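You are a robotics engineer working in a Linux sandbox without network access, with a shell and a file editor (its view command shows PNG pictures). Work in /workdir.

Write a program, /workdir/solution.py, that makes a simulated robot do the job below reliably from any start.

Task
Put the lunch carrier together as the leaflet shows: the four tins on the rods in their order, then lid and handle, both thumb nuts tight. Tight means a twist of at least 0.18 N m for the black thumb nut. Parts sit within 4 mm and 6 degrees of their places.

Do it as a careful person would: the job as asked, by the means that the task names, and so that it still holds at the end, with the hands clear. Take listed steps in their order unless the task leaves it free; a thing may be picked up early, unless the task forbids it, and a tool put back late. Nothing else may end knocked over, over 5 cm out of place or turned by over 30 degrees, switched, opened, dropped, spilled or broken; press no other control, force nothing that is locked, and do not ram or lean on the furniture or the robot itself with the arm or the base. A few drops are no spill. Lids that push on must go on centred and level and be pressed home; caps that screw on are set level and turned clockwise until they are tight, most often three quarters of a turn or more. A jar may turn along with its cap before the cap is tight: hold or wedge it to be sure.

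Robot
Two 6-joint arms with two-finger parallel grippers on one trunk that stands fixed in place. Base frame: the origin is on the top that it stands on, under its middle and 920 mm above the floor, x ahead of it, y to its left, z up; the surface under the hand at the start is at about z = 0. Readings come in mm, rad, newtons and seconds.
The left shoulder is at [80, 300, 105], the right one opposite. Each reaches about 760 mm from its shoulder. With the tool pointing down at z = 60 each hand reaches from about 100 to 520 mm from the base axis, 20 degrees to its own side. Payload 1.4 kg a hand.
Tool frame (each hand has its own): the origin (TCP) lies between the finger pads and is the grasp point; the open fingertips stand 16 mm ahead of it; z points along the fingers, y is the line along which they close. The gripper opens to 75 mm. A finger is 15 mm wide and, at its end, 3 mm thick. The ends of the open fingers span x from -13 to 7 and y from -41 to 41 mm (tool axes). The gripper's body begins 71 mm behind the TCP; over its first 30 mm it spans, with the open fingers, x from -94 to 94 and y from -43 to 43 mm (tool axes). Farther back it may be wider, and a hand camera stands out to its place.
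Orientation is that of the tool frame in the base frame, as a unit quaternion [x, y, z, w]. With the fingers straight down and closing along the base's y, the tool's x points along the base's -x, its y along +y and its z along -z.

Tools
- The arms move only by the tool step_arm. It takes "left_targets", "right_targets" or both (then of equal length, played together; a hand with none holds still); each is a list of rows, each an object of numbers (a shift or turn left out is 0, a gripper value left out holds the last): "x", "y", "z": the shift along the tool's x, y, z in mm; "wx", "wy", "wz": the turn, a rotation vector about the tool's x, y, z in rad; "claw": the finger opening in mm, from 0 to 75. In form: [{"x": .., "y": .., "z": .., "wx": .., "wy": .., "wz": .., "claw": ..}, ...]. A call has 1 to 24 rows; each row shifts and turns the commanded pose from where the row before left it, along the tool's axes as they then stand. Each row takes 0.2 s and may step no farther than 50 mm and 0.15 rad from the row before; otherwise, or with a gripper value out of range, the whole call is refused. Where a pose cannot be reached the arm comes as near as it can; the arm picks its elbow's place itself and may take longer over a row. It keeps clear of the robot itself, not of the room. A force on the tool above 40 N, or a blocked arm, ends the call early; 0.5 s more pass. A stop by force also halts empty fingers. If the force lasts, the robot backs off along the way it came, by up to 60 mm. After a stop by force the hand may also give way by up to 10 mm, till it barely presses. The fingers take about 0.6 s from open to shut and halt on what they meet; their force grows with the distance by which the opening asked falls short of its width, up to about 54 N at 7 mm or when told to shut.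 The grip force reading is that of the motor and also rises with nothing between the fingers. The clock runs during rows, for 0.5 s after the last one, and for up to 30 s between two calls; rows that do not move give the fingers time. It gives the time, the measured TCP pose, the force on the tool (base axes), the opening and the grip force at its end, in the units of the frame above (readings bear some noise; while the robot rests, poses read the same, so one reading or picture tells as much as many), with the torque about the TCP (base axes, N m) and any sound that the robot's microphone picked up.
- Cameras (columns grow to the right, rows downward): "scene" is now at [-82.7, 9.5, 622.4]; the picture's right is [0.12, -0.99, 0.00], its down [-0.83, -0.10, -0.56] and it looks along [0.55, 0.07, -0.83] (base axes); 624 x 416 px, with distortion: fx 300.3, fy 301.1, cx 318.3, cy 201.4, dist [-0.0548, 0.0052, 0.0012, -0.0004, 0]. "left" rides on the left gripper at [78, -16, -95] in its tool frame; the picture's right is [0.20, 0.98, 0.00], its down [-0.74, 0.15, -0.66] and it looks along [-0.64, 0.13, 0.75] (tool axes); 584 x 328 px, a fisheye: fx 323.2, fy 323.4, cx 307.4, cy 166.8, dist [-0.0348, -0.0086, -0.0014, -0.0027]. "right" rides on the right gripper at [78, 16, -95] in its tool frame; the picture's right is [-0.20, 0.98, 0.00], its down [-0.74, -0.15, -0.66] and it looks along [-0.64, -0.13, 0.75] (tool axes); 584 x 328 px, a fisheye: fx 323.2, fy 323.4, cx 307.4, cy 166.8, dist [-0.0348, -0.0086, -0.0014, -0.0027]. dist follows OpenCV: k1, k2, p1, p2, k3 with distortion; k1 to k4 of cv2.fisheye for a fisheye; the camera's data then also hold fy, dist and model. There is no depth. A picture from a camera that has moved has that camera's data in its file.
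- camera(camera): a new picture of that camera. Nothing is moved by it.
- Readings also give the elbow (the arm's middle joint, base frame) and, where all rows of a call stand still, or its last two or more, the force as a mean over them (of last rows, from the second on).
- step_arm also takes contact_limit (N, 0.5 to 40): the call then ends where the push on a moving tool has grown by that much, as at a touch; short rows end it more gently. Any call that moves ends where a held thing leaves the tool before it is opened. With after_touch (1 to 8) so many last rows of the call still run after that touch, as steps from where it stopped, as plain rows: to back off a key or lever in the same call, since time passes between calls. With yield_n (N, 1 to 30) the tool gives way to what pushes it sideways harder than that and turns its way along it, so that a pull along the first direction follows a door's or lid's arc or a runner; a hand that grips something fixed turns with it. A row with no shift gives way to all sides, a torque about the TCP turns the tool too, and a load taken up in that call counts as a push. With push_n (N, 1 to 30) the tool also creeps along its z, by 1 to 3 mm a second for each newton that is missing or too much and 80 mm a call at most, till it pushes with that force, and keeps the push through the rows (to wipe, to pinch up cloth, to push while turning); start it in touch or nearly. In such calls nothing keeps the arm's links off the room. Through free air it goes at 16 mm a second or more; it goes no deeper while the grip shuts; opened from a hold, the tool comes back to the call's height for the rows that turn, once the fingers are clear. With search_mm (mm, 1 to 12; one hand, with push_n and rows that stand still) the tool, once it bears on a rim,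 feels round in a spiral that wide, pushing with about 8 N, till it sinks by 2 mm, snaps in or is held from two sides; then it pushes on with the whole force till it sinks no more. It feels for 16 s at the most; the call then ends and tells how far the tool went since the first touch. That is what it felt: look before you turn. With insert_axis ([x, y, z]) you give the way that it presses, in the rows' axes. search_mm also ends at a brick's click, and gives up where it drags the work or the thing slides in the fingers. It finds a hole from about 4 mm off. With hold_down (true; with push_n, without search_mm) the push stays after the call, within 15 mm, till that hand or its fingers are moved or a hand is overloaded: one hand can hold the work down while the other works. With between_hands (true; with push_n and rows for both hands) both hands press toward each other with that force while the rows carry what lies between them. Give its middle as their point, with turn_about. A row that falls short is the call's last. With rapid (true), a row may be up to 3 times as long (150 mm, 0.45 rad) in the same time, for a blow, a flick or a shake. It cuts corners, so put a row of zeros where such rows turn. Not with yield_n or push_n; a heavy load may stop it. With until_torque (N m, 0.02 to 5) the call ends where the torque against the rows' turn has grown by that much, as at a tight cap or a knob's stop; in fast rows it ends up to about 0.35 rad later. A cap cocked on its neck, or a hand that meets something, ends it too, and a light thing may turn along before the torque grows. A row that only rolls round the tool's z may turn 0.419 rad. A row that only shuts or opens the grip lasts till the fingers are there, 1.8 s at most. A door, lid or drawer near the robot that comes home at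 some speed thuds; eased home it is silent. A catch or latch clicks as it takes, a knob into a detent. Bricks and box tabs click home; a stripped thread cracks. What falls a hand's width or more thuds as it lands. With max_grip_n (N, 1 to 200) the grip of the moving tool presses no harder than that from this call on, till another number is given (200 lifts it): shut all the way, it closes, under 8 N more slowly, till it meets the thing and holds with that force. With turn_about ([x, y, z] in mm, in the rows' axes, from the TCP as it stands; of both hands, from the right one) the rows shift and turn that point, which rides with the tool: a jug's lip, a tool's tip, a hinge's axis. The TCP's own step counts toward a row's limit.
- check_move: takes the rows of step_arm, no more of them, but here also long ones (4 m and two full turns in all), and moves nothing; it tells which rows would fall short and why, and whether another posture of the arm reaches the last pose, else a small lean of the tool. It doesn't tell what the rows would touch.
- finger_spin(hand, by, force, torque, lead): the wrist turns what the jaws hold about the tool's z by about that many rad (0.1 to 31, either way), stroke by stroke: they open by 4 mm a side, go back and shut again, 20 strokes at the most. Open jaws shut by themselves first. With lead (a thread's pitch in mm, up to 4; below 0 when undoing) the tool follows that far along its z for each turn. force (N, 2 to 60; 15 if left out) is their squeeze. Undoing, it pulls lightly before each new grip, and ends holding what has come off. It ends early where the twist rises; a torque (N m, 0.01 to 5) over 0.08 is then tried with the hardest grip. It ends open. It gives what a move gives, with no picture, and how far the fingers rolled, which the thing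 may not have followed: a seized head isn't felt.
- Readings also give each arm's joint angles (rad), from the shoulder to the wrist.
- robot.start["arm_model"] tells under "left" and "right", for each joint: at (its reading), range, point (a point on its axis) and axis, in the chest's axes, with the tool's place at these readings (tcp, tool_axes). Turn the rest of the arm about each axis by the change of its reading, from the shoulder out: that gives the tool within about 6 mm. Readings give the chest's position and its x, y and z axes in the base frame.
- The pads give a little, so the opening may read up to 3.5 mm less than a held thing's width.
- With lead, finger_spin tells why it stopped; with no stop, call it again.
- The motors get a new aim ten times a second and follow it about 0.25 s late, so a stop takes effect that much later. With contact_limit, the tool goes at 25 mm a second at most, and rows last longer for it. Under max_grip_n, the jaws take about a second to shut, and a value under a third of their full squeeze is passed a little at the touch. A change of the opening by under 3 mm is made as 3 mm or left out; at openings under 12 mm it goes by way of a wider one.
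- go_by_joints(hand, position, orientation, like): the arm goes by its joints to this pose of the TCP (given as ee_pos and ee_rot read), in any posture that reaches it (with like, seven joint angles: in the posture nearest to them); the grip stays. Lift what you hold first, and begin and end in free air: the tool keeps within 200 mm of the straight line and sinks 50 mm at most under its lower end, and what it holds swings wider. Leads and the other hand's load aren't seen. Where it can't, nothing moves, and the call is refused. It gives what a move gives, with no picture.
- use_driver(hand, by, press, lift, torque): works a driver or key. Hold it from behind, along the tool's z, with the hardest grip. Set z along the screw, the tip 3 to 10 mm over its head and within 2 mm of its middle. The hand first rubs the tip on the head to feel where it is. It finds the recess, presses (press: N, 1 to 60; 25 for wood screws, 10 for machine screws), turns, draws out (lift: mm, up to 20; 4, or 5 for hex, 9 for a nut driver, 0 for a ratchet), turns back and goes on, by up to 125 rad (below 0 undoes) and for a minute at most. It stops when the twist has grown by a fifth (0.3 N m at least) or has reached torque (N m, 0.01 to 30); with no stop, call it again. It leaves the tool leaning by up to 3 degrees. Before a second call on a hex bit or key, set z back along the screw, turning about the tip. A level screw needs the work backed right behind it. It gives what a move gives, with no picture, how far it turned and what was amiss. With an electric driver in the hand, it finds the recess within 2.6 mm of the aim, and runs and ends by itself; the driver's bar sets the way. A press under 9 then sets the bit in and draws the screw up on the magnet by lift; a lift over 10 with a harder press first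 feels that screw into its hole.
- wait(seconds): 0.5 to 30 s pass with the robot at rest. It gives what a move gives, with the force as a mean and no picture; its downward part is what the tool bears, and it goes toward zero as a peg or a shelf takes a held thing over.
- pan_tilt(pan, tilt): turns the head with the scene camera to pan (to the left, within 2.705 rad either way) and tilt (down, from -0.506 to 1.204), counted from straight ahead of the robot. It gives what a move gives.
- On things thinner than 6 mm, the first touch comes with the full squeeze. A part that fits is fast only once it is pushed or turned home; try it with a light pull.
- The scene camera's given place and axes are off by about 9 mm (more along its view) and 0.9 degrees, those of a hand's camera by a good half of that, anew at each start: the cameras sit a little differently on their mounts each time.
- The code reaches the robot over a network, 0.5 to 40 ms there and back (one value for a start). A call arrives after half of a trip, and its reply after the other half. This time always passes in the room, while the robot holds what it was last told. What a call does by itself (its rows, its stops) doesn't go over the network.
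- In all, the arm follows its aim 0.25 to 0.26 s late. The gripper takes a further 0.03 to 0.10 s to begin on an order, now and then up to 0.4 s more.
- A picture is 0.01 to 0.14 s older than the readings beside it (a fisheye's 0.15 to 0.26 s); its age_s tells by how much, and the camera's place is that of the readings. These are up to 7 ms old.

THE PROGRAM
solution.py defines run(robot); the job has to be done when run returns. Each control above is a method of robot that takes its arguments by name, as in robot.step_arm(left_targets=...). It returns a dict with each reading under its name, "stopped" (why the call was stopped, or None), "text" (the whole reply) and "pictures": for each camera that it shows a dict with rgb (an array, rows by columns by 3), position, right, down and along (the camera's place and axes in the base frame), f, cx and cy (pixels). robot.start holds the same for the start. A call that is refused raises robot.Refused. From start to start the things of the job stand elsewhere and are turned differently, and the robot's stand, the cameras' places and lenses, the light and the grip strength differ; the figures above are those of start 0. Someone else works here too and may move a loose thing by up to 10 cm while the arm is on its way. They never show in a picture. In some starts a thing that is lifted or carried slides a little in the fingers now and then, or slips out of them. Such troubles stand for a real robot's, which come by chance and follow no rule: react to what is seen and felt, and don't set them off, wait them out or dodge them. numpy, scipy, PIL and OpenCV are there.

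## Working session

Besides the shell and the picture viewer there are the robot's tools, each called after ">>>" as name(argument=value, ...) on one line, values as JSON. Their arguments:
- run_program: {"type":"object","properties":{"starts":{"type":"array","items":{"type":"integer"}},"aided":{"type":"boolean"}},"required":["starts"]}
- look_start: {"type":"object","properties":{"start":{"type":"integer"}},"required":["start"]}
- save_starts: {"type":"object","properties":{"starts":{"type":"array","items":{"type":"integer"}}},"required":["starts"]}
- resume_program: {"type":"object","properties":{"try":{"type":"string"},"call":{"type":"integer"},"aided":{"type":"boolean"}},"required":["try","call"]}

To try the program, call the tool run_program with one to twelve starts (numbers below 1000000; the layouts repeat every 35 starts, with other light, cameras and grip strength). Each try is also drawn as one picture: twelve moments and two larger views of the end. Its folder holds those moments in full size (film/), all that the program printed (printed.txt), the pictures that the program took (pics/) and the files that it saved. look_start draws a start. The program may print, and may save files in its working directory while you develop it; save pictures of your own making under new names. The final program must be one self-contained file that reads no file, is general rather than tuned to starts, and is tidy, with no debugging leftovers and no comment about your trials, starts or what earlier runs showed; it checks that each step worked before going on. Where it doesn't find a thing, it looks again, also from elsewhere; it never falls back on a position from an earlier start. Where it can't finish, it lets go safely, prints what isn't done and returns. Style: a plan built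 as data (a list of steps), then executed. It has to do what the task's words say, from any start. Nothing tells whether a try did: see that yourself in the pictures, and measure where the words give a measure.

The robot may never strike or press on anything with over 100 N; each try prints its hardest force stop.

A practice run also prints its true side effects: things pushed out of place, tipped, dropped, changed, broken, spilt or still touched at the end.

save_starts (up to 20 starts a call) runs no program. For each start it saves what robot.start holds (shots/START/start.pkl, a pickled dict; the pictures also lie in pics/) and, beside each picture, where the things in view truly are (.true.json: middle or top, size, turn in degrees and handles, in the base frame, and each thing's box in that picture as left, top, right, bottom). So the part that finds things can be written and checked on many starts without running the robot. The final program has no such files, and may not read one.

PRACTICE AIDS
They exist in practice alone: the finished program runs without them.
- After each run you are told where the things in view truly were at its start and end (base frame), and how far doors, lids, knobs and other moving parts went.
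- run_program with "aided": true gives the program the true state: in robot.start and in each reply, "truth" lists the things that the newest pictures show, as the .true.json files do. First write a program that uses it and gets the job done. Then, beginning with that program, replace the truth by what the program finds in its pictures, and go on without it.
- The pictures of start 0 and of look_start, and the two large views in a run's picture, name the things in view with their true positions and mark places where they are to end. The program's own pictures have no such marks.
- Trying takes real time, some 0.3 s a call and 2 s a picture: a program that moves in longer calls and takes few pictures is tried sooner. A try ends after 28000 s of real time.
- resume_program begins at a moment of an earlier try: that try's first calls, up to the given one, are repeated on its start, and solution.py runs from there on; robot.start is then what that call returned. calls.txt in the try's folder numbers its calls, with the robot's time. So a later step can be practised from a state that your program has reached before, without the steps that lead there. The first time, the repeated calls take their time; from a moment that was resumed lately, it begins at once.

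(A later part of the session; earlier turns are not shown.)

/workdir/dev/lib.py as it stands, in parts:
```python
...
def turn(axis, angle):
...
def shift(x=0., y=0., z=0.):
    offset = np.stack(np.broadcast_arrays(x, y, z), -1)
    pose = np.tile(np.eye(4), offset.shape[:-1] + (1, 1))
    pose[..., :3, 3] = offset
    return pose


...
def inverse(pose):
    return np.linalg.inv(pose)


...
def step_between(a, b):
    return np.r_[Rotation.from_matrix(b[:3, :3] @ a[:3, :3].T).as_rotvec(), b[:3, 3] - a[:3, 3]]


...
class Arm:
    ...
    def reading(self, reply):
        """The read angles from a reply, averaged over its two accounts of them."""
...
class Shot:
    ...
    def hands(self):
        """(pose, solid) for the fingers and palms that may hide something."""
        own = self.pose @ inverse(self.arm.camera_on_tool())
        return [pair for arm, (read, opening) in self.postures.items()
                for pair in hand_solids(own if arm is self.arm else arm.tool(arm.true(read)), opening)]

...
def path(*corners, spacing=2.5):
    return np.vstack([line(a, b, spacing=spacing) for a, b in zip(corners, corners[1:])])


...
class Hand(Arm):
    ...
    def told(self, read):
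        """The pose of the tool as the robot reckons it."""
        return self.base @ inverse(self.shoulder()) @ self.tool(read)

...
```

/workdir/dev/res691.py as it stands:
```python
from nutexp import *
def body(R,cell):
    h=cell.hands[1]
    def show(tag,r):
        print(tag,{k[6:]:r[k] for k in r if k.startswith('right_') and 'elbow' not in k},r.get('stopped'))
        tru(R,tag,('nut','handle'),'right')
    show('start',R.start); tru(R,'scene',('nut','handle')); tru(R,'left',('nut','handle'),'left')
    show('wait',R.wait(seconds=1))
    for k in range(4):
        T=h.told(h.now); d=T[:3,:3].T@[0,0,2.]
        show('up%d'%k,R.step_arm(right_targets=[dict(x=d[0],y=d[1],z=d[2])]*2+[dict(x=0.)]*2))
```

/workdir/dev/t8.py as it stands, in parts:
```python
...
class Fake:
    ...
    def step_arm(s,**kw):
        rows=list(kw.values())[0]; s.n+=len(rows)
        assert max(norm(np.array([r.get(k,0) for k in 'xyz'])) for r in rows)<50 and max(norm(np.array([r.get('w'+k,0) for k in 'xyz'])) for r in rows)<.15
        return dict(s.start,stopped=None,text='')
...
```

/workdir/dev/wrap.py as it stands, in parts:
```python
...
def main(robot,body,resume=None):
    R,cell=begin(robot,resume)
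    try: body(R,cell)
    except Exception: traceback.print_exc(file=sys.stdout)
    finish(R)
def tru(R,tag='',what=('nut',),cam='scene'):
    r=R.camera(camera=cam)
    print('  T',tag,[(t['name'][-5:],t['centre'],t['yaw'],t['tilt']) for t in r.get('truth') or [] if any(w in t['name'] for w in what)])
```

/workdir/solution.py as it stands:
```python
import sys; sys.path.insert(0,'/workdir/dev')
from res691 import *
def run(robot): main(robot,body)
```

>>> resume_program(try="034_start691", call=552, aided=true)

```text
start 691: the program ran to its end; ended at 1259 s after 13 calls; force stops 0; side effects: lc nut0 is still touched; picture: runs/035_start691/film.png
truly, at the start (base frame, mm): lunch carrier frame middle [343.0, 71.0, 111.0], turned -76.0 degrees; blue bean tin middle [470.0, 493.0, 30.0], turned -83.0 degrees; white rice tin middle [291.0, -288.0, 30.0], turned -97.0 degrees; red stew tin middle [255.0, 471.0, 30.0], turned -86.0 degrees; green salad tin middle [376.0, 353.0, 30.0], turned -84.0 degrees; lunch carrier lid middle [470.0, -300.0, 20.0], turned -91.0 degrees; carrying handle middle [467.0, -135.0, 36.0], turned -4.0 degrees; black thumb nut middle [328.0, -112.0, 13.0], turned 86.0 degrees; black thumb nut middle [274.0, -166.0, 13.0], turned 86.0 degrees; carrier parts tray middle [395.0, -235.0, 7.0], turned -94.0 degrees; food tin tray middle [369.0, 417.0, 7.0], turned -84.0 degrees; leaflet middle [711.0, -253.0, 133.0], turned -89.0 degrees
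truly, at the end (base frame, mm): lunch carrier frame middle [335.0, 64.0, 112.0], turned -84.0 degrees; blue bean tin middle [335.0, 63.0, 32.0], turned -84.0 degrees; white rice tin middle [335.0, 64.0, 79.0], turned -85.0 degrees; red stew tin middle [336.0, 63.0, 126.0], turned 96.0 degrees; green salad tin middle [336.0, 64.0, 173.0], turned -84.0 degrees; lunch carrier lid middle [336.0, 65.0, 210.0], turned -84.0 degrees; carrying handle middle [337.0, 64.0, 240.0], turned 96.0 degrees; black thumb nut middle [343.0, -16.0, 229.0], turned 86.0 degrees; black thumb nut middle [328.0, 144.0, 229.0], turned 98.0 degrees; carrier parts tray middle [395.0, -235.0, 7.0], turned -94.0 degrees
.6, 247.2], 'ee_rot': [-0.478, 0.796, 0.173, 0.329], 'force': [-7.1, -2.5, -25.3], 'mean force': [-6.41, -2.59, -24.83], 'torque': [0.11, -0.37, -0.1], 'opening': 25.8, 'gripper_force': 54.1, 'joint angles': [0.724, 0.059, 0.0, 1.414, 0.93, 1.365, -0.278]} None
  T up3 [('andle', [337.0, 64.0, 240.0], 96.0, 0), ('b nut', [344.0, -16.0, 229.0], 86.0, 0), ('b nut', [328.0, 144.0, 229.0], 98.0, 0)]
```

```bash
cd /workdir; cp bak/sol_034.py solution.py; cut -c1-330 runs/035_start691/printed.txt
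```

```text
start {'ee_pos': [358.5, -9.0, 245.5], 'ee_rot': [-0.466, 0.786, 0.177, 0.366], 'force': [-3.3, -2.5, -12.9], 'mean force': [-4.14, -2.58, -14.23], 'torque': [0.27, 0.02, -0.11], 'opening': 25.8, 'gripper_force': 54.2, 'joint angles': [0.723, 0.031, 0.0, 1.496, 0.796, 1.379, -0.264]} None
  T start [('andle', [342.0, 70.0, 240.0], 101.0, 0), ('b nut', [357.0, -9.0, 229.0], 85.0, 0), ('b nut', [326.0, 148.0, 228.0], 104.0, 0)]
  T scene [('andle', [342.0, 70.0, 240.0], 101.0, 0), ('b nut', [357.0, -9.0, 229.0], 85.0, 0), ('b nut', [326.0, 148.0, 228.0], 104.0, 0)]
  T left [('andle', [342.0, 70.0, 240.0], 101.0, 0), ('b nut', [357.0, -9.0, 229.0], 85.0, 0), ('b nut', [326.0, 148.0, 228.0], 104.0, 0)]
wait {'ee_pos': [358.3, -9.1, 245.5], 'ee_rot': [-0.466, 0.786, 0.176, 0.365], 'force': [-3.6, -2.3, -12.7], 'mean force': [-3.56, -2.5, -13.33], 'torque': [0.16, 0.03, -0.1], 'opening': 25.8, 'gripper_force': 54.1, 'joint angles': [0.723, 0.031, 0.0, 1.494, 0.798, 1.377, -0.264]} None
  T wait [('andle', [342.0, 69.0, 240.0], 101.0, 0), ('b nut', [357.0, -9.0, 229.0], 85.0, 0), ('b nut', [326.0, 148.0, 228.0], 104.0, 0)]
up0 {'ee_pos': [355.8, -10.8, 245.8], 'ee_rot': [-0.471, 0.788, 0.175, 0.355], 'force': [-3.1, -2.4, -18.3], 'mean force': [-4.36, -2.25, -18.1], 'torque': [0.16, -0.14, -0.07], 'opening': 25.8, 'gripper_force': 54.3, 'joint angles': [0.723, 0.04, 0.0, 1.47, 0.834, 1.372, -0.271]} None
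  T up0 [('andle', [341.0, 68.0, 240.0], 100.0, 0), ('b nut', [354.0, -11.0, 229.0], 85.0, 0), ('b nut', [326.0, 147.0, 228.0], 102.0, 0)]
up1 {'ee_pos': [352.9, -12.2, 246.1], 'ee_rot': [-0.474, 0.79, 0.175, 0.348], 'force': [-4.4, -2.6, -19.8], 'mean force': [-4.89, -2.75, -19.84], 'torque': [0.11, -0.18, -0.11], 'opening': 25.8, 'gripper_force': 54.3, 'joint angles': [0.724, 0.045, 0.0, 1.456, 0.862, 1.372, -0.274]} None
  T up1 [('andle', [340.0, 67.0, 240.0], 98.0, 0), ('b nut', [350.0, -12.0, 229.0], 86.0, 0), ('b nut', [327.0, 146.0, 228.0], 101.0, 0)]
up2 {'ee_pos': [349.9, -14.2, 246.7], 'ee_rot': [-0.476, 0.793, 0.174, 0.338], 'force': [-5.2, -1.8, -22.3], 'mean force': [-6.01, -2.14, -22.78], 'torque': [0.12, -0.3, -0.12], 'opening': 25.8, 'gripper_force': 54.3, 'joint angles': [0.724, 0.052, 0.0, 1.435, 0.895, 1.367, -0.276]} None
  T up2 [('andle', [338.0, 66.0, 240.0], 97.0, 0), ('b nut', [347.0, -14.0, 229.0], 86.0, 0), ('b nut', [327.0, 145.0, 228.0], 100.0, 0)]
up3 {'ee_pos': [347.4, -15.6, 247.2], 'ee_rot': [-0.478, 0.796, 0.173, 0.329], 'force': [-7.1, -2.5, -25.3], 'mean force': [-6.41, -2.59, -24.83], 'torque': [0.11, -0.37, -0.1], 'opening': 25.8, 'gripper_force': 54.1, 'joint angles': [0.724, 0.059, 0.0, 1.414, 0.93, 1.365, -0.278]} None
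  T up3 [('andle', [337.0, 64.0, 240.0], 96.0, 0), ('b nut', [344.0, -16.0, 229.0], 86.0, 0), ('b nut', [328.0, 144.0, 229.0], 98.0, 0)]
                                                                                                                                                                                                                                                                                                                                          
```

```bash
cd /workdir; export OMP_NUM_THREADS=1; cat runs/0[23]*/printed.txt | grep -o "\[[0-9]*\] \[.*" | sed 's/[0-9.-]\+/N/g; s/left\|right/S/g' | sort | uniq -c | sort -rn | cut -c1-330 | head -20
cat > dev/res691.py <<'E'
from nutexp import *
def body(R,cell):
    h=cell.hands[1]
    def show(tag,r):
        T=h.told(h.reading(r)); print(tag,'az %.1f'%(math.atan2(T[1,2],T[0,2])/DEG),{k[6:]:r[k] for k in r if k in('right_ee_pos','right_force','right_joint angles')},r.get('stopped'),r['time_s'])
        tru(R,tag,('nut',),'right')
    show('start',R.start); print('left',R.start['left_ee_pos'],R.start['left_joint angles'],R.start['text'])
    T=h.told(h.now); d=T[:3,:3].T@[0,0,-6.]
    show('down',R.step_arm(right_targets=[dict(x=d[0],y=d[1],z=d[2])]+[dict(x=0.)]*2))
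    c=(T@[0,0,9,1])[:3]
    def rows(a):
        s=step_between(np.eye(4),inverse(T)@shift(*c)@turn(Z,a*DEG)@shift(*-c)@T); return dict(zip(("wx","wy","wz","x","y","z"),s.tolist()))
    print(R.check_move(right_targets=[rows(-2.)]*15)['text'])
    for k in range(3): show('turn',R.step_arm(right_targets=[rows(-2.)]*5+[dict(x=0.)]*2))
    show('back',R.step_arm(right_targets=[rows(2.)]*5+[dict(x=0.)]*2))
E
cat > solution.py <<'E'
import sys; sys.path.insert(0,'/workdir/dev')
from res691 import *
def run(robot): main(robot,body)
E
```

```text
   1065 [N] ['hardest press of base, trunk or arm so far: N N', 'stops so far: N']
     88 [N] ['stops so far: N, the hardest at N N']
     13 [N] ['stops so far: N, the hardest at N N', 'stopped in row N (S hand): the force on the tool passed its limit at N N (the readings are from after the stop); the commanded pose is now the measured one']
     12 [N] ['stopped in row N (S hand): the held thing S the tool; the commanded pose is now the measured one']
      9 [N] ['the S forearm leant on something, up to N N']
      3 [N] ['the S forearm leant on something, up to N N', 'hardest press of base, trunk or arm so far: N N', 'stops so far: N']
      2 [N] ['S hand out of reach, approached as far as the arm can: row N (row N: the arm would meet the other arm; short by N mm and N rad)', 'the S forearm leant on something, up to N N']
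      2 [N] ["S hand out of reach, approached as far as the arm can: row N (row N: the arm would meet the robot's body; short by N mm and N rad)"]
      2 [N] ["S hand out of reach, approached as far as the arm can: row N (row N: the arm can't take that pose from this posture; short by N mm and N rad)"]
      1 [N] ['the S forearm leant on something, up to N N', 'hardest press of base, trunk or arm so far: N N', 'stops so far: N', 'stopped in row N (S hand): the arm was blocked; the commanded pose is now the measured one']
      1 [N] ['hardest press of base, trunk or arm so far: N N', 'stops so far: N', 'stopped in row N (S hand): the held thing S the tool; the commanded pose is now the measured one']
      1 [N] ["S hand out of reach, approached as far as the arm can: row N (row N: the arm can't take that pose from this posture; short by N mm and N rad)", "S hand out of reach, approached as far as the arm can: row N (row N: the arm can't take that pose from this posture; short by N mm and N rad)"]
```

>>> resume_program(try="034_start691", call=552, aided=true)

```text
start 691: the program ran to its end; ended at 1261 s after 12 calls; force stops 0; side effects: lc nut0 is still touched; picture: runs/036_start691/film.png
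truly, at the start (base frame, mm): lunch carrier frame middle [343.0, 71.0, 111.0], turned -76.0 degrees; blue bean tin middle [470.0, 493.0, 30.0], turned -83.0 degrees; white rice tin middle [291.0, -288.0, 30.0], turned -97.0 degrees; red stew tin middle [255.0, 471.0, 30.0], turned -86.0 degrees; green salad tin middle [376.0, 353.0, 30.0], turned -84.0 degrees; lunch carrier lid middle [470.0, -300.0, 20.0], turned -91.0 degrees; carrying handle middle [467.0, -135.0, 36.0], turned -4.0 degrees; black thumb nut middle [328.0, -112.0, 13.0], turned 86.0 degrees; black thumb nut middle [274.0, -166.0, 13.0], turned 86.0 degrees; carrier parts tray middle [395.0, -235.0, 7.0], turned -94.0 degrees; food tin tray middle [369.0, 417.0, 7.0], turned -84.0 degrees; leaflet middle [711.0, -253.0, 133.0], turned -89.0 degrees
truly, at the end (base frame, mm): lunch carrier frame middle [341.0, 70.0, 111.0], turned -79.0 degrees; blue bean tin middle [342.0, 69.0, 32.0], turned -78.0 degrees; white rice tin middle [342.0, 70.0, 79.0], turned -79.0 degrees; red stew tin middle [342.0, 69.0, 126.0], turned 102.0 degrees; green salad tin middle [342.0, 69.0, 173.0], turned -79.0 degrees; lunch carrier lid middle [341.0, 71.0, 210.0], turned -79.0 degrees; carrying handle middle [342.0, 70.0, 240.0], turned 101.0 degrees; black thumb nut middle [357.0, -9.0, 228.0], turned 77.0 degrees; black thumb nut middle [326.0, 148.0, 228.0], turned 104.0 degrees; carrier parts tray middle [395.0, -235.0, 7.0], turned -94.0 degrees
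 0.01, 0.0, 1.527, 0.761, 1.658, -0.009]} None 1259.0
  T turn [('b nut', [357.0, -9.0, 228.0], 68.0, 0), ('b nut', [326.0, 148.0, 228.0], 104.0, 0)]
back az 48.6 {'ee_pos': [357.9, -9.4, 245.0], 'force': [-3.0, -2.9, -7.5], 'joint angles': [0.763, 0.009, 0.0, 1.529, 0.759, 1.508, -0.147]} None 1261.0
  T back [('b nut', [357.0, -9.0, 228.0], 77.0, 0), ('b nut', [326.0, 148.0, 228.0], 104.0, 0)]
```

```bash
cd /workdir; cp bak/sol_034.py solution.py; cut -c1-400 runs/036_start691/printed.txt
```

```text
start az 56.4 {'ee_pos': [358.5, -9.0, 245.5], 'force': [-3.3, -2.5, -12.9], 'joint angles': [0.723, 0.031, 0.0, 1.496, 0.796, 1.379, -0.264]} None 1251.9
  T start [('b nut', [357.0, -9.0, 229.0], 85.0, 0), ('b nut', [326.0, 148.0, 228.0], 104.0, 0)]
left [239.2, -89.6, 288.5] [1.443, 0.215, 0.0, 1.243, 1.157, 2.672, 1.614] time_s: 1251.9
left_ee_pos: [239.2, -89.6, 288.5]
left_ee_rot: [-0.206, 0.808, -0.201, 0.514]
left_force: [0.9, 2.5, -1.8]
left_mean force: [1.36, 2.62, -1.41]
left_torque: [-0.03, 0.05, -0.07]
left_opening: 20.4
left_gripper_force: 0.1
left_joint angles: [1.443, 0.215, 0.0, 1.243, 1.157, 2.672, 1.614]
left_elbow: [69.8, 224.1, 363.1]
right_ee_pos: [358.5, -9.0, 245.5]
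right_ee_rot: [-0.466, 0.786, 0.177, 0.366]
right_force: [-3.3, -2.5, -12.9]
right_mean force: [-4.14, -2.58, -14.23]
right_torque: [0.27, 0.02, -0.11]
right_opening: 25.8
right_gripper_force: 54.2
right_joint angles: [0.723, 0.031, 0.0, 1.496, 0.796, 1.379, -0.264]
right_elbow: [81.0, -281.1, 368.9]
right joints allow a turn about the tool's z of: [2.443, -0.873]
chest position: [-0.1, -0.0, 105.1]
chest axes: [[1.0, 0.0, -0.0001], [0.0, 1.0, 0.0], [0.0001, 0.0, 1.0]]
head pan, tilt: [0.051, 0.895]
down az 56.7 {'ee_pos': [358.2, -8.9, 244.7], 'force': [2.9, 2.6, 4.9], 'joint angles': [0.721, 0.026, 0.0, 1.506, 0.787, 1.372, -0.267]} None 1253.0
  T down [('b nut', [357.0, -9.0, 229.0], 85.0, 0), ('b nut', [326.0, 148.0, 228.0], 104.0, 0)]
every row is in reach
turn az 48.1 {'ee_pos': [356.7, -8.1, 244.5], 'force': [-2.0, -4.1, -3.0], 'joint angles': [0.771, 0.007, 0.0, 1.534, 0.754, 1.52, -0.133]} None 1255.0
  T turn [('b nut', [357.0, -9.0, 228.0], 76.0, 0), ('b nut', [326.0, 148.0, 228.0], 104.0, 0)]
turn az 40.0 {'ee_pos': [355.6, -7.7, 244.7], 'force': [-3.4, -7.7, -6.3], 'joint angles': [0.815, 0.01, 0.0, 1.527, 0.759, 1.658, -0.009]} None 1257.0
  T turn [('b nut', [357.0, -9.0, 228.0], 68.0, 0), ('b nut', [326.0, 148.0, 228.0], 104.0, 0)]
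turn az 40.0 {'ee_pos': [355.6, -7.7, 244.7], 'force': [-2.2, -6.8, -6.5], 'joint angles': [0.815, 0.01, 0.0, 1.527, 0.761, 1.658, -0.009]} None 1259.0
  T turn [('b nut', [357.0, -9.0, 228.0], 68.0, 0), ('b nut', [326.0, 148.0, 228.0], 104.0, 0)]
back az 48.6 {'ee_pos': [357.9, -9.4, 245.0], 'force': [-3.0, -2.9, -7.5], 'joint angles': [0.763, 0.009, 0.0, 1.529, 0.759, 1.508, -0.147]} None 1261.0
  T back [('b nut', [357.0, -9.0, 228.0], 77.0, 0), ('b nut', [326.0, 148.0, 228.0], 104.0, 0)]
                                                                                                                                                                                                                                                                                                                                                                                                                
```

```bash
cd /workdir && cmp solution.py bak/sol_034.py && echo same && diff -r src bak/src_034 && echo srcsame; wc -l solution.py src/*; cat src/90_nuts.py
```

```text
same
srcsame
  2182 solution.py
   113 src/10_geom.py
   114 src/20_arm.py
   142 src/30_shot.py
   140 src/40_shapes.py
   188 src/50_fit.py
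   181 src/60_find.py
   160 src/70_room.py
   193 src/80_cell.py
   187 src/82_look.py
   121 src/85_grips.py
   326 src/88_skills.py
   238 src/90_nuts.py
    79 src/95_plan.py
  4364 total


# ---------------------------------------------------------------- the thumb nuts

PITCH, THREAD_START, NUT_SEAT = 1., ROD_TOP - 3, SEAT_HEIGHTS["handle"] + 6
TIGHT, STILL_TIGHT, TOO_HARD = 0.3, 0.22, 0.5    # N m over what a hand reads while its nut runs free
LEFT, RIGHT = -1, 1


def nut_on(cell, side):
    """The nut that is on this rod, if any."""
    place = on_rod(cell.frame.pose, side, THREAD_START)
    return next((part for part in cell.seats if part.shape is NUT and norm((part.pose - place)[:2, 3]) < ROD_X), None)


def note_nut_on_rod(cell, nut):
    side = min((LEFT, RIGHT), key=lambda side: norm((on_rod(cell.frame.pose, side, 0) - nut.pose)[:2, 3]))
    nut.pose = on_rod(cell.frame.pose, side, THREAD_START)
    cell.seats[nut] = inverse(cell.frame.pose) @ nut.pose


def stays_down(cell, hand, pull):
    """Lift the held thing by so many mm; if it doesn't follow, take the pull back and return True."""
    start = hand.where()
    cell.slide(hand, shift(z=pull) @ start, 3, still=2)
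    check_hold(hand)
    if (hand.where() - start)[2, 3] > 0.46 * (hand.meant() - start)[2, 3] or (hand.meant() - start)[2, 3] < pull / 2:
        return False
    cell.slide(hand, shift(z=-1.5) @ hand.where(), GENTLE)
    return True


def catch_thread(cell, hand, side, places, first, width, aside):
    """One try at setting the held nut on its rod, so many mm aside, and turning it into the thread."""
    def at(gap, azimuth=first):
        return shift(*aside) @ on_rod(cell.frame.pose, side, ROD_TOP, azimuth) @ shift(z=gap) @ hand.grip

    cell.settle(hand, at(7), 1.2)
    gauge(cell, hand, places)
    cell.settle(hand, at(3.5), 0.8, rounds=12)
    cell.ease_down(hand, at(-5.5), 2.7)
    cell.drive({hand: hand.solve(at(np.linspace(-5.5, -6.5, 12), first - np.linspace(0, width, 12)))}, 13, still=2)
    check_hold(hand)
    if stays_down(cell, hand, 8) or stays_down(cell, hand, 9):
        return True
    cell.drive({hand: hand.solve(at(12, first - np.linspace(width, 0, 12)))}, LADEN)
    return False


def start_nut(cell, side):
    """Start a nut on the left or right rod."""
    if nut_on(cell, side):
        return
    grips, place, goal_costs = GRIPS[NUT].poses, on_rod(cell.frame.pose, side, THREAD_START), {}
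    nut = max((thing for thing in cell.things if thing.shape is NUT and thing not in cell.seats),
              key=lambda thing: thing.pose[1, 3])
    for hand in cell.hands:
        costs = grip_cost(cell, hand, nut, place @ turn(Z, AZIMUTHS), grips[:len(KNOB_TILTS)], 18)
        by_width = np.maximum.accumulate([np.roll(costs, k, 0) for k in range(10)]).min(1)[[2, 3, 4, 5, 9]]
        goal_costs[hand] = np.resize(np.minimum(by_width, by_width[0] + 1200).mean(0), len(grips))
    hand = fetch(cell, nut, goal_costs)
    hand.grip = turn(Z, -math.atan2(hand.grip[1, 2], hand.grip[0, 2])) @ hand.grip
    costs = grip_cost(cell, hand, nut, place @ turn(Z, AZIMUTHS), hand.grip[None], 18)[:, 0]
    first, width = widest_window(costs < costs.min() + 500)
    if width < 9 * DEG:
        raise Trouble("no room to turn the %s" % nut.name)
    first, width = first - max(0, width - 45 * DEG) / 2, min(width, 45 * DEG)
    above = on_rod(cell.frame.pose, side, CLEAR_ABOVE + 3, first) @ hand.grip
    cell.travel(hand, hand.solve(above))
    check_hold(hand)
    cell.settle(hand, above, 2.5, rounds=4)
    places = stations(cell, cell.other(hand), [nut, cell.frame], place[:3, 3] + [0, 0, 9], 3)
    gauge(cell, hand, places)
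    asides = [(0, 0)] + [(1.4 * math.cos(2.4 * k), 1.4 * math.sin(2.4 * k)) for k in range(9)]
    if not any(catch_thread(cell, hand, side, places, first, width, aside) for aside in asides):
        raise Trouble("the %s doesn't take the thread" % nut.name)
    note_nut_on_rod(cell, nut)
    let_go(cell, hand, check=False)


class Turner:
    """One hand at the nut on its side, with the lean and the range of azimuths in which it has the longest strokes."""

    def __init__(self, cell, hand, other=None):
        self.cell, self.hand, self.nut = cell, hand, nut_on(cell, hand.side)
        self.place = self.home = shift(*self.nut.pose[:3, 3])    # the nut as this hand has it, now and at first
        self.beyond = 0.                                         # how far beyond its proper place in the fingers it lies
        self.drift = np.zeros(2)                                 # how far a stroke pushes it, unless aimed against that
        self.pull = np.zeros(2)                                  # how far aside of it the hand is aimed
        room = Room(hand, GRIPS[NUT].opening, [thing for thing in cell.things if thing is not self.nut],
                    other_arm=other and other.sweep())
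        windows = []
        for tilt in np.arange(45, 86, 10) * DEG:
            heights = on_rod(cell.frame.pose, hand.side, THREAD_START) @ shift(z=[0, -5 * PITCH])
            fine = np.isfinite(room.cost(heights @ turning_grip(AZIMUTHS, tilt)[:, None], least=3))
            windows.append((*widest_window(fine), tilt))
        self.first, self.width, self.tilt = max(windows, key=lambda window: min(window[1], 110 * DEG) + 0.3 * window[2])

    def grip(self, turned):
        """The tool in the nut's axes, so far clockwise from the beginning of a stroke."""
        return turn(Z, self.first - turned) @ shift(-self.beyond) @ turning_grip(0, self.tilt)

    def sweep(self):
        tools = self.home @ self.grip(np.linspace(0, self.width, 4))
        middles, radii = balls_of(self.hand, self.hand.solve(tools), GRIPS[NUT].opening)
        return middles.reshape(-1, 3), np.tile(radii, 4)

    def narrow(self, width):
        self.first, self.width = self.first - (self.width - width) / 2, width

    def turned(self, tool):
        return wrapped(self.first - math.atan2(tool[1, 2], tool[0, 2]))

    def turns_left(self):
        return (self.cell.seats[self.nut][2, 3] - NUT_SEAT) / PITCH

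    def way(self, end, pull):
        """True angles for going on to this turn; the nut is drawn towards its home by up to so many mm."""
        self.pull = at_most((self.home - self.place)[:2, 3] - self.drift, pull)
        middle = shift(*self.pull) @ self.place
        return self.hand.solve(middle @ self.grip(np.linspace(self.turned(self.hand.meant()), end, 12)))

    def approach(self):
        """Bring the open fingers around the nut, as near the middle of a stroke as the joints have room for."""
        carrier, shares = whole_carrier(self.cell), np.linspace(0.1, 0.9, 9)
        tools = self.place @ self.grip(shares * self.width)
        rooms = np.minimum(self.hand.room(self.hand.solve(tools @ shift(z=-STAND_OFF))) / DEG, 18)
        tool = tools[np.argmax(rooms - 5 * np.abs(shares - 0.5))]
        approach(self.cell, self.hand, carrier, inverse(carrier.pose) @ tool, GRIPS[NUT].opening)
        self.place = self.home = shift(*(carrier.pose @ self.cell.seats[self.nut])[:3, 3])

    def look(self):
        """See where the nut lies between the open fingers."""
        carrier = whole_carrier(self.cell)
        if look_closely(self.cell, self.hand, carrier, []):
            seen = shift(*(carrier.pose @ self.cell.seats[self.nut])[:2, 3], self.place[2, 3])
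            self.place = seen if norm(seen - self.place).max() < 8 else self.place
        proper = self.hand.where() @ inverse(turning_grip(0, self.tilt))
        self.beyond = dot((self.place - proper)[:2, 3], unit(proper[:2, 0]))

    def follow(self, turned):
        """The shut fingers have turned the nut by so much: it is lower, and where they are but for the arm's give."""
        tool, lower = self.hand.where(), shift(z=-PITCH * turned / (2 * math.pi))
        middle = (tool @ inverse(self.grip(self.turned(tool))))[:2, 3] - 0.3 * self.pull
        self.place = lower @ shift(*middle, self.place[2, 3])
        self.cell.seats[self.nut] = lower @ self.cell.seats[self.nut]

    def twist(self):
        """How hard the nut resists: the torque about its axis, less what was read while it surely ran free."""
        lever = self.grip(self.turned(self.hand.where()))[:3, 3] / 1000
        self.hand.twists.append((self.hand.torque + np.cross(lever, self.hand.force))[2])
        return self.hand.twists[-1] - np.clip(np.median(self.hand.twists[:10]), 0.08, 0.25)


def go_to_nuts(cell):
    """Bring the open fingers of each hand around its nut, ready for strokes of the same length."""
    cramped, roomy = sorted((Turner(cell, hand) for hand in cell.hands), key=lambda turner: turner.width)
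    cramped.narrow(min(cramped.width - 5 * DEG, 100 * DEG))
    turners = [cramped, Turner(cell, roomy.hand, cramped)]
    width = min(turner.width for turner in turners)
    if width < 9 * DEG:
        raise Trouble("no room to turn the nuts")
    for hand in cell.hands:
        park(cell, hand)
    for turner in turners:
        turner.narrow(width)
        turner.approach()
    follow_nuts(cell, turners)
    return turners


def swing(cell, turners, end, pace, pull=0.):
    stopped = cell.drive({turner.hand: turner.way(end, pull) for turner in turners}, pace, still=2)
    if stopped:
        raise Trouble("turning the nuts: " + stopped)


def follow_nuts(cell, turners):
    """The carrier stands where its nuts are."""
    left, right = (turner.place[:2, 3] for turner in sorted(turners, key=lambda turner: turner.hand.side))
    cell.stand_frame([*(left + right) / 2, cell.frame.pose[2, 3]], math.atan2(*(left - right)[::-1]))


def regrip(cell, turners):
    """With open fingers back to the beginning of a stroke, and shut them on the nuts."""
    if max(norm((turner.place - turner.home)[:2, 3]) for turner in turners) > 13:
        clear_hands(cell)
        turners[:] = go_to_nuts(cell)
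    for turner in turners:
        turner.beyond = 0.
    swing(cell, turners, 0, 26)
    for turner in turners:
        turner.hand.learn(0.3)
        turner.look()
    cell.set_claw(cell.hands, 0, max_grip_n=FULL_GRIP)
    low, high = GRIPS[NUT].width
    if not all(low < hand.opening < high for hand in cell.hands):
        raise Trouble("a hand has missed its nut")
    for turner in turners:
        turner.follow(0)
        turner.drift = at_most(turner.drift + 0.35 * (turner.place - turner.home)[:2, 3], 9)


def stroke(cell, turners, hands, limit, longest=math.pi):
    """Grip both nuts, and turn those in these hands till they resist; returns the hands whose nuts have not."""
    regrip(cell, turners)
    going = {turner: [] for turner in turners if turner.hand in hands}
    starts = [turner.turned(turner.hand.where()) for turner in turners]
    width = min(turners[0].width, longest)
    careful = any(turner.turns_left() < 0.8 or max(turner.hand.twists[-2:], default=0) > 0.3 for turner in going)
    count = max(4, round(width / (10 * DEG))) if careful else math.ceil(width / (55 * DEG))
    for end in np.linspace(0, width, 1 + count)[1:]:
        swing(cell, list(going), end, 10 if careful else 20, 13)
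        for turner, twists in list(going.items()):
            twists.append(turner.twist())
            if twists[-1] > TOO_HARD or np.median(([0, 0] + twists)[-3:]) > limit:
                del going[turner]
                turner.pull = np.zeros(2)
                ease(cell, turner.hand)
        if not going:
            break
    for turner, start in zip(turners, starts):
        turner.follow(turner.turned(turner.hand.where()) - start)
    follow_nuts(cell, turners)
    cell.set_claw(cell.hands, GRIPS[NUT].opening)
    return [turner.hand for turner in going]


def tighten_nuts(cell):
    """Run both nuts down side by side till they are tight, and try them again with a fresh grip."""
    turners, loose = go_to_nuts(cell), cell.hands
    for _ in range(4):
        while loose and min(turner.turns_left() for turner in turners) > -3:
            loose = stroke(cell, turners, loose, TIGHT)
        loose = stroke(cell, turners, cell.hands, STILL_TIGHT, 40 * DEG)
        if not loose:
            return
    raise Trouble("the nuts don't get tight")
```

```bash
cd /workdir && cat src/20_arm.py src/80_cell.py
```

```text
# ---------------------------------------------------------------- the arms

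UPPER_ARM, FOREARM, WRIST_LINK = 264., (245., 0., 60.), 73.9
WRIST_TO_TCP = np.array([44., 0., 166.4])
JOINT_LOW = np.array([-2.5, -1.536, 0.42, -1.536, -1.535, -2.059])
JOINT_HIGH = np.array([2.5, 2.059, 3.054, 1.536, 1.535, 2.059])
JOINT_AXES = np.array([[0, 0, 1], [0, 1, 0], [0, 1, 0], [0, 1, 0], [-1, 0, 0], [0, 0, 1]], float)
LINK_MASSES = np.array([0., 1.2, 1.0, 0.45, 0.4, 0.7])
LINK_MIDDLES = np.array([[0, 0, 0], [0, 0, 132], [122, 0, 30], [0, 0, 37], [0, 0, 10], [4, 0, 76]], float)
JOINT_PLAY = np.array([0., 0.1, 0.1, 0.12, 0.12, 0.15]) * DEG
# An arm's flaws: joint offsets, joint compliances (per N m), errors of the camera's mount and of the arm's own mount.
OFFSETS, COMPLIANCES, CAMERA_MOUNT, ARM_MOUNT = [slice(at, at + 6) for at in range(0, 24, 6)]
FLAW_MEAN = np.r_[np.array([0, .2, -.4, 0, 0, 0, 0, .045, .06, .27, .5, .5]) * DEG, np.zeros(7), -.75 * DEG, 0, 0, 0, 2]
FLAW_SPREAD = np.r_[np.array([.7, .7, .7, 3, 3, 3, .001, .02, .03, .1, .2, .25, .5, .5, .5]) * DEG, 4, 4, 4,
                    np.array([.7, .7, .001]) * DEG, 10, 4, 3]
JOINT_SCATTER = np.array([.11, .05, .06, .08, .09, .1]) * DEG


class Arm:
    """Kinematics of one arm. `read` angles are the motors' own; `true` angles include offsets and sag."""

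    def __init__(self, name):
        self.name = name
        self.side = 1 if name == "right" else -1
        self.base = shift(60, -300 * self.side, 105)
        axes = np.array([[-.203 * self.side, -.7387, -.6428], [.9791, -.153 * self.side, -.133 * self.side],
                         [0, -.6564, .7545]])
        self.mount = pose_of([78, 16 * self.side, -95], Rotation.from_matrix(axes).as_matrix())
        self.flaws = FLAW_MEAN.copy()

    def shoulder(self):
        return nudged(self.base, self.flaws[ARM_MOUNT])

    def links(self, angles):
        """The frames of the six links, each with its origin on its joint's axis."""
        q = np.moveaxis(np.asarray(angles), -1, 0)
        chain = [self.shoulder() @ turn(Z, q[0])]
        for link in (shift(20) @ turn(Y, q[1]), shift(z=UPPER_ARM) @ turn(Y, q[2] - math.pi / 2),
                     shift(*FOREARM) @ turn(Y, q[3] + math.pi / 2), shift(z=WRIST_LINK) @ turn(X, -q[4]),
                     turn(Z, q[5])):
            chain.append(chain[-1] @ link)
        return np.stack(chain, -3)

    def tool(self, angles):
        return self.links(angles)[..., 5, :, :] @ shift(*WRIST_TO_TCP)

    def solve(self, tool):
        """Joint angles for a pose of the tool; NaN where it is too far."""
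        tool = inverse(self.shoulder()) @ tool
        tool_x, tool_z = tool[..., :3, 0], tool[..., :3, 2]
        wrist = tool[..., :3, 3] - tool[..., :3, :3] @ WRIST_TO_TCP
        azimuth = np.arctan2(wrist[..., 1], wrist[..., 0])
        plane = turn(Z, azimuth)[..., :3, :]
        outward, across, up = plane[..., 0], plane[..., 1], plane[..., 2]
        sideways = np.arcsin(np.clip(dot(tool_z, across), -1, 1))
        pitch = np.arctan2(dot(tool_z, outward), -tool_z[..., 2])
        out = dot(wrist, outward) - WRIST_LINK * np.sin(pitch) - 20
        high = wrist[..., 2] + WRIST_LINK * np.cos(pitch)
        span, forearm = np.hypot(out, high), norm(np.array(FOREARM))
        with np.errstate(invalid="ignore"):
            shoulder = np.arctan2(out, high) - np.arccos(
                (UPPER_ARM ** 2 + span ** 2 - forearm ** 2) / (2 * UPPER_ARM * span))
            elbow = math.pi + math.atan2(FOREARM[2], FOREARM[0]) - np.arccos(
                (UPPER_ARM ** 2 + forearm ** 2 - span ** 2) / (2 * UPPER_ARM * forearm))
        unrolled = -outward * np.cos(pitch)[..., None] - up * np.sin(pitch)[..., None]
        roll = np.arctan2(dot(tool_x, np.cross(tool_z, unrolled)), dot(tool_x, unrolled))
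        return np.stack([azimuth, shoulder, elbow, math.pi - pitch - shoulder - elbow, sideways, roll], -1)

    def axes(self, angles):
        links = self.links(angles)
        return links, links[..., :3, 3], (links[..., :3, :3] @ JOINT_AXES[:, :, None])[..., 0]

    def jacobian(self, angles, point):
        """How a point that rides on the tool turns and shifts with each joint."""
        _, origins, axes = self.axes(angles)
        return np.vstack([axes.T, np.cross(axes, point - origins).T])

    def gravity(self, angles):
        """The torque of the arm's weight on each joint, N m."""
        links, origins, axes = self.axes(angles)
        middles = origins + (links[..., :3, :3] @ LINK_MIDDLES[:, :, None])[..., 0]
        moments = np.flip(np.cumsum(np.flip(middles * LINK_MASSES[:, None], -2), -2), -2)
        moments -= origins * np.cumsum(LINK_MASSES[::-1])[::-1, None]
        return 9.81e-3 * dot(np.cross(moments, [0, 0, -1]), axes)

    def true(self, read):
        torque = self.gravity(read + self.flaws[OFFSETS])
        play = JOINT_PLAY * np.tanh(torque / [.3, .3, .3, .05, .05, .05])
        return read + self.flaws[OFFSETS] + self.flaws[COMPLIANCES] * torque + play

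    def read(self, true):
        read = true - self.flaws[OFFSETS]
        for _ in range(2):
            read = read + true - self.true(read)
        return read

    def room(self, true):
        """How far the nearest joint limit is, rad, a stretched elbow counting more; negative if out of reach."""
        read = true - self.flaws[OFFSETS]
        return np.nan_to_num(np.minimum((read - JOINT_LOW) * [1, 1, 0.4, 1, 1, 1], JOINT_HIGH - read).min(-1), nan=-1.)

    def camera_on_tool(self):
        return nudged(self.mount, self.flaws[CAMERA_MOUNT])

    def reading(self, reply):
        """The read angles from a reply, averaged over its two accounts of them."""
        q = np.delete(reply[self.name + "_joint angles"], 2)
        q = np.r_[self.side * q[0], q[1:4], self.side * (math.pi / 2 - q[4]), self.side * q[5]]
        told = pose_of(reply[self.name + "_ee_pos"], Rotation.from_quat(reply[self.name + "_ee_rot"]).as_matrix())
        told = self.shoulder() @ inverse(self.base) @ told
        both = self.solve(nudged(self.tool(q), step_between(self.tool(q), told) * [.5, .5, .5, .7, .7, .7]))
        return both if np.abs(both - q).max() < 0.02 else q


# ---------------------------------------------------------------- moving

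STICKING = np.array([.05, .12, .05, .6, .6, .62]) * DEG          # how far a moving joint trails its aim
TIN_SAG = np.array([0, .0016, .0018, .018, .019, .025]) * DEG    # how far a tin bends each joint, per mm of lever
QUICK, LADEN, GENTLE = 32., 16., 5.                              # mm a row
NARROW = 20.


class Hand(Arm):
    """An arm with its latest readings, what it was last told, and what it holds."""

    def __init__(self, name, reply):
        super().__init__(name)
        self.hear(reply)
        self.aim = self.wanted = self.now
        self.heading, self.claw = np.zeros(6), min(self.opening, 75.)
        self.held, self.grip, self.width = None, None, None    # a thing, the tool in its axes, the openings that hold it
        self.last_shot = None
        self.twists = []    # what it has read while turning its nut

    def hear(self, reply):
        self.now, self.opening = self.reading(reply), reply[self.name + "_opening"]
        self.force, self.torque = np.array(reply[self.name + "_force"]), np.array(reply[self.name + "_torque"])

    def holds(self, shape):
        return self.held is not None and self.held.shape is shape

    def pressed(self):
        """Whether something bears on the hand from below harder than the joints' friction can feign."""
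        return self.force[2] > 16

    def where(self):
        return self.tool(self.true(self.now))

    def meant(self):
        return self.tool(self.true(self.wanted))

    def miss(self, goal):
        """How far from where the goal has them the held thing's holes are, or else the fingertips."""
        marks = carry(inverse(self.grip), self.held.shape.holes) if self.held else [[0, 0, 10]]
        return carry(self.where(), marks) - carry(goal, marks)

    def told(self, read):
        """The pose of the tool as the robot reckons it."""
        return self.base @ inverse(self.shoulder()) @ self.tool(read)

    def lead(self, read):
        """How far the aim has to be ahead of the joints, for their friction and for the load."""
        lead = STICKING * self.heading
        if self.holds(TIN):
            lead = lead + TIN_SAG * self.jacobian(read, carry(self.tool(read) @ inverse(self.grip), [[0, 0, 22]])[0])[5]
        return lead

    def learn(self, share):
        """The robot's aim drifts from call to call: put this share of the present miss down to that."""
        self.aim = self.aim - share * (self.wanted - self.now)

    def reachable_part(self, angles):
        """The true angles that the arm was last sent to, and from there these, up to the first that is beyond a limit."""
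        angles = np.vstack([self.true(self.wanted), angles])
        room = self.room(angles)
        return angles[:np.argmin(np.r_[room >= min(0, room[0]) - 0.3 * DEG, False])]

    def rows_along(self, reads, pace):
        """Rows for step_arm along these read angles, with a soft start and end."""
        reads = np.vstack([self.wanted, reads])
        tools = self.tool(reads)
        turns = Rotation.from_matrix(tools[1:, :3, :3] @ tools[:-1, :3, :3].transpose(0, 2, 1)).magnitude()
        way = np.r_[0, np.cumsum(np.maximum(norm(np.diff(tools[:, :3, 3], axis=0)), 340 * turns) + 1e-9)]
        speeds = np.ones(math.ceil(way[-1] / pace + 0.9))
        speeds[[0, -1]] = 0.5
        rows = []
        for mark in way[-1] * np.cumsum(speeds) / speeds.sum():
            wanted = np.array([np.interp(mark, way, joint) for joint in reads.T])
            self.heading = np.where(np.abs(wanted - self.wanted) > 0.04 * DEG, np.sign(wanted - self.wanted), self.heading)
            aim = np.clip(wanted + self.lead(wanted), JOINT_LOW, JOINT_HIGH)
            size = step_between(self.told(self.aim), self.told(aim))
            poses = self.told(np.linspace(self.aim, aim, 2 + int(max(norm(size[:3]) / 0.14, norm(size[3:]) / 46))))
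            for step in inverse(poses[:-1]) @ poses[1:]:
                rows.append(dict(zip(("wx", "wy", "wz", "x", "y", "z"), step_between(np.eye(4), step).tolist())))
            self.aim, self.wanted = aim, wanted
        return rows


class Cell:
    """The robot, and what is known of the things before it."""

    def __init__(self, robot):
        self.robot, self.chance = robot, np.random.default_rng(0)
        self.hands = [Hand(name, robot.start) for name in ("left", "right")]
        self.things, self.frame = [UNSEEN], None
        self.seats = {}    # the parts that are on the rods: their poses in the frame's axes
        self.last_grip, self.failed_grips = None, []    # (hand, pose of the tool)

    def other(self, hand):
        return self.hands[hand is self.hands[0]]

    def named(self, name):
        return next(thing for thing in self.things if thing.name == name)

    def follow_frame(self):
        for part, seat in self.seats.items():
            part.pose = self.frame.pose @ seat

    def stand_frame(self, place, yaw):
        """The frame has been seen at this place and yaw; its two ends look alike."""
        before = yaw_of(self.frame.pose)
        self.frame.pose = standing(*place, before + wrapped(yaw - before, math.pi))
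        self.follow_frame()

    def call(self, rows, **options):
        """One call of step_arm, with rows for one hand or both: {hand: rows}."""
        reply = self.robot.step_arm(**{hand.name + "_targets": own for hand, own in rows.items()}, **options)
        for hand in self.hands:
            hand.hear(reply)
            if hand.held:
                hand.held.pose = hand.where() @ inverse(hand.grip)
        return reply

    def drive(self, ways, pace, still=1, **options):
        """Follow true angles, {hand: angles}, as far as the arms reach; returns why they stopped early, if they did."""
        parts = {hand: hand.reachable_part(angles) for hand, angles in ways.items()}
        rows = {hand: hand.rows_along(hand.read(angles), pace) for hand, angles in parts.items()}
        count = max(map(len, rows.values())) + still
        for hand, own in rows.items():
            own[0]["claw"] = float(hand.claw)
            own += [{"x": 0.}] * (count - len(own))
        for at in range(0, count, 24):
            reply = self.call({hand: own[at:at + 24] for hand, own in rows.items()}, **options)
            stopped = reply["stopped"] or ("out of reach" if "out of reach" in reply["text"] else None)
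            if stopped:
                for hand in ways:
                    hand.aim, hand.wanted, hand.heading = hand.now, hand.now, np.zeros(6)
                return stopped
        return "out of reach" if any(len(parts[hand]) <= len(ways[hand]) for hand in ways) else None

    def slide(self, hand, goal, pace, **options):
        """Move the tool straight to a pose."""
        start = hand.meant()
        step = step_between(start, goal)
        count = 2 + int(norm(step * [25, 25, 25, .1, .1, .1]))
        tools = np.array([nudged(start, share * step) for share in np.linspace(0, 1, count)])
        return self.drive({hand: hand.solve(tools)}, pace, **options)

    def wiggle(self, hand):
        """Move the held thing in small circles and turns, so that it slips past an edge that it has caught on."""
        phase, pose = np.linspace(0, 4 * math.pi, 33), hand.meant() @ inverse(hand.grip)
        swing = 2.7 * np.sin(phase / 4)
        poses = shift(swing * np.cos(phase), swing * np.sin(phase)) @ pose @ turn(Z, swing * np.sin(1.5 * phase) / 100)
        return self.drive({hand: hand.solve(poses @ hand.grip)}, 2.5, still=2)

    def ease_down(self, hand, goal, slack, pace=3.):
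        """Lower the held thing, with a wiggle if it stays higher than the slack allows."""
        stopped = self.slide(hand, goal, pace)
        return stopped if stopped or hand.miss(goal)[:, 2].max() < slack else self.wiggle(hand)

    def settle(self, hand, goal, within, rounds=10):
        """Come to rest at a pose in free air; returns whether that worked."""
        for _ in range(rounds):
            if self.slide(hand, goal, GENTLE) or hand.pressed():
                return False
            if norm(hand.miss(goal) * [1, 1, 0.5]).max() < within:
                return True
            hand.learn(0.7)
            behind = hand.wanted - hand.now
            hand.heading = np.where(np.abs(behind) > 0.15 * DEG, np.sign(behind), hand.heading)
        return False

    def set_claw(self, hands, opening, **options):
        for hand in hands:
            hand.claw = opening
        self.call({hand: [{"claw": float(opening)}, {"x": 0.}] for hand in hands}, **options)

    def room(self, hand):
        load = carry(inverse(hand.grip), hand.held.shape.points) if hand.held else np.zeros((0, 3))
        other = self.other(hand)
        return Room(hand, max(hand.claw, hand.opening), [thing for thing in self.things if thing is not hand.held], load,
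                    balls_of(other, other.true(other.now), other.opening), hand.holds(TIN))

    def travel(self, hand, goal):
        """Bring the arm to these true angles by a clear way."""
        way, margin = self.room(hand).route(hand.true(hand.wanted), goal, self.chance)
        stopped = self.drive({hand: way}, min(LADEN if hand.held else QUICK, 1.5 * margin), still=3)
        if stopped:
            raise Trouble("the %s arm stopped on its way: %s" % (hand.name, stopped))
        hand.learn(0.4)

    def snap(self, hand):
        picture = self.robot.camera(camera=hand.name)["pictures"][hand.name]
        hand.last_shot = Shot(hand, {each: (each.now, each.opening) for each in self.hands}, picture)
        return hand.last_shot
```

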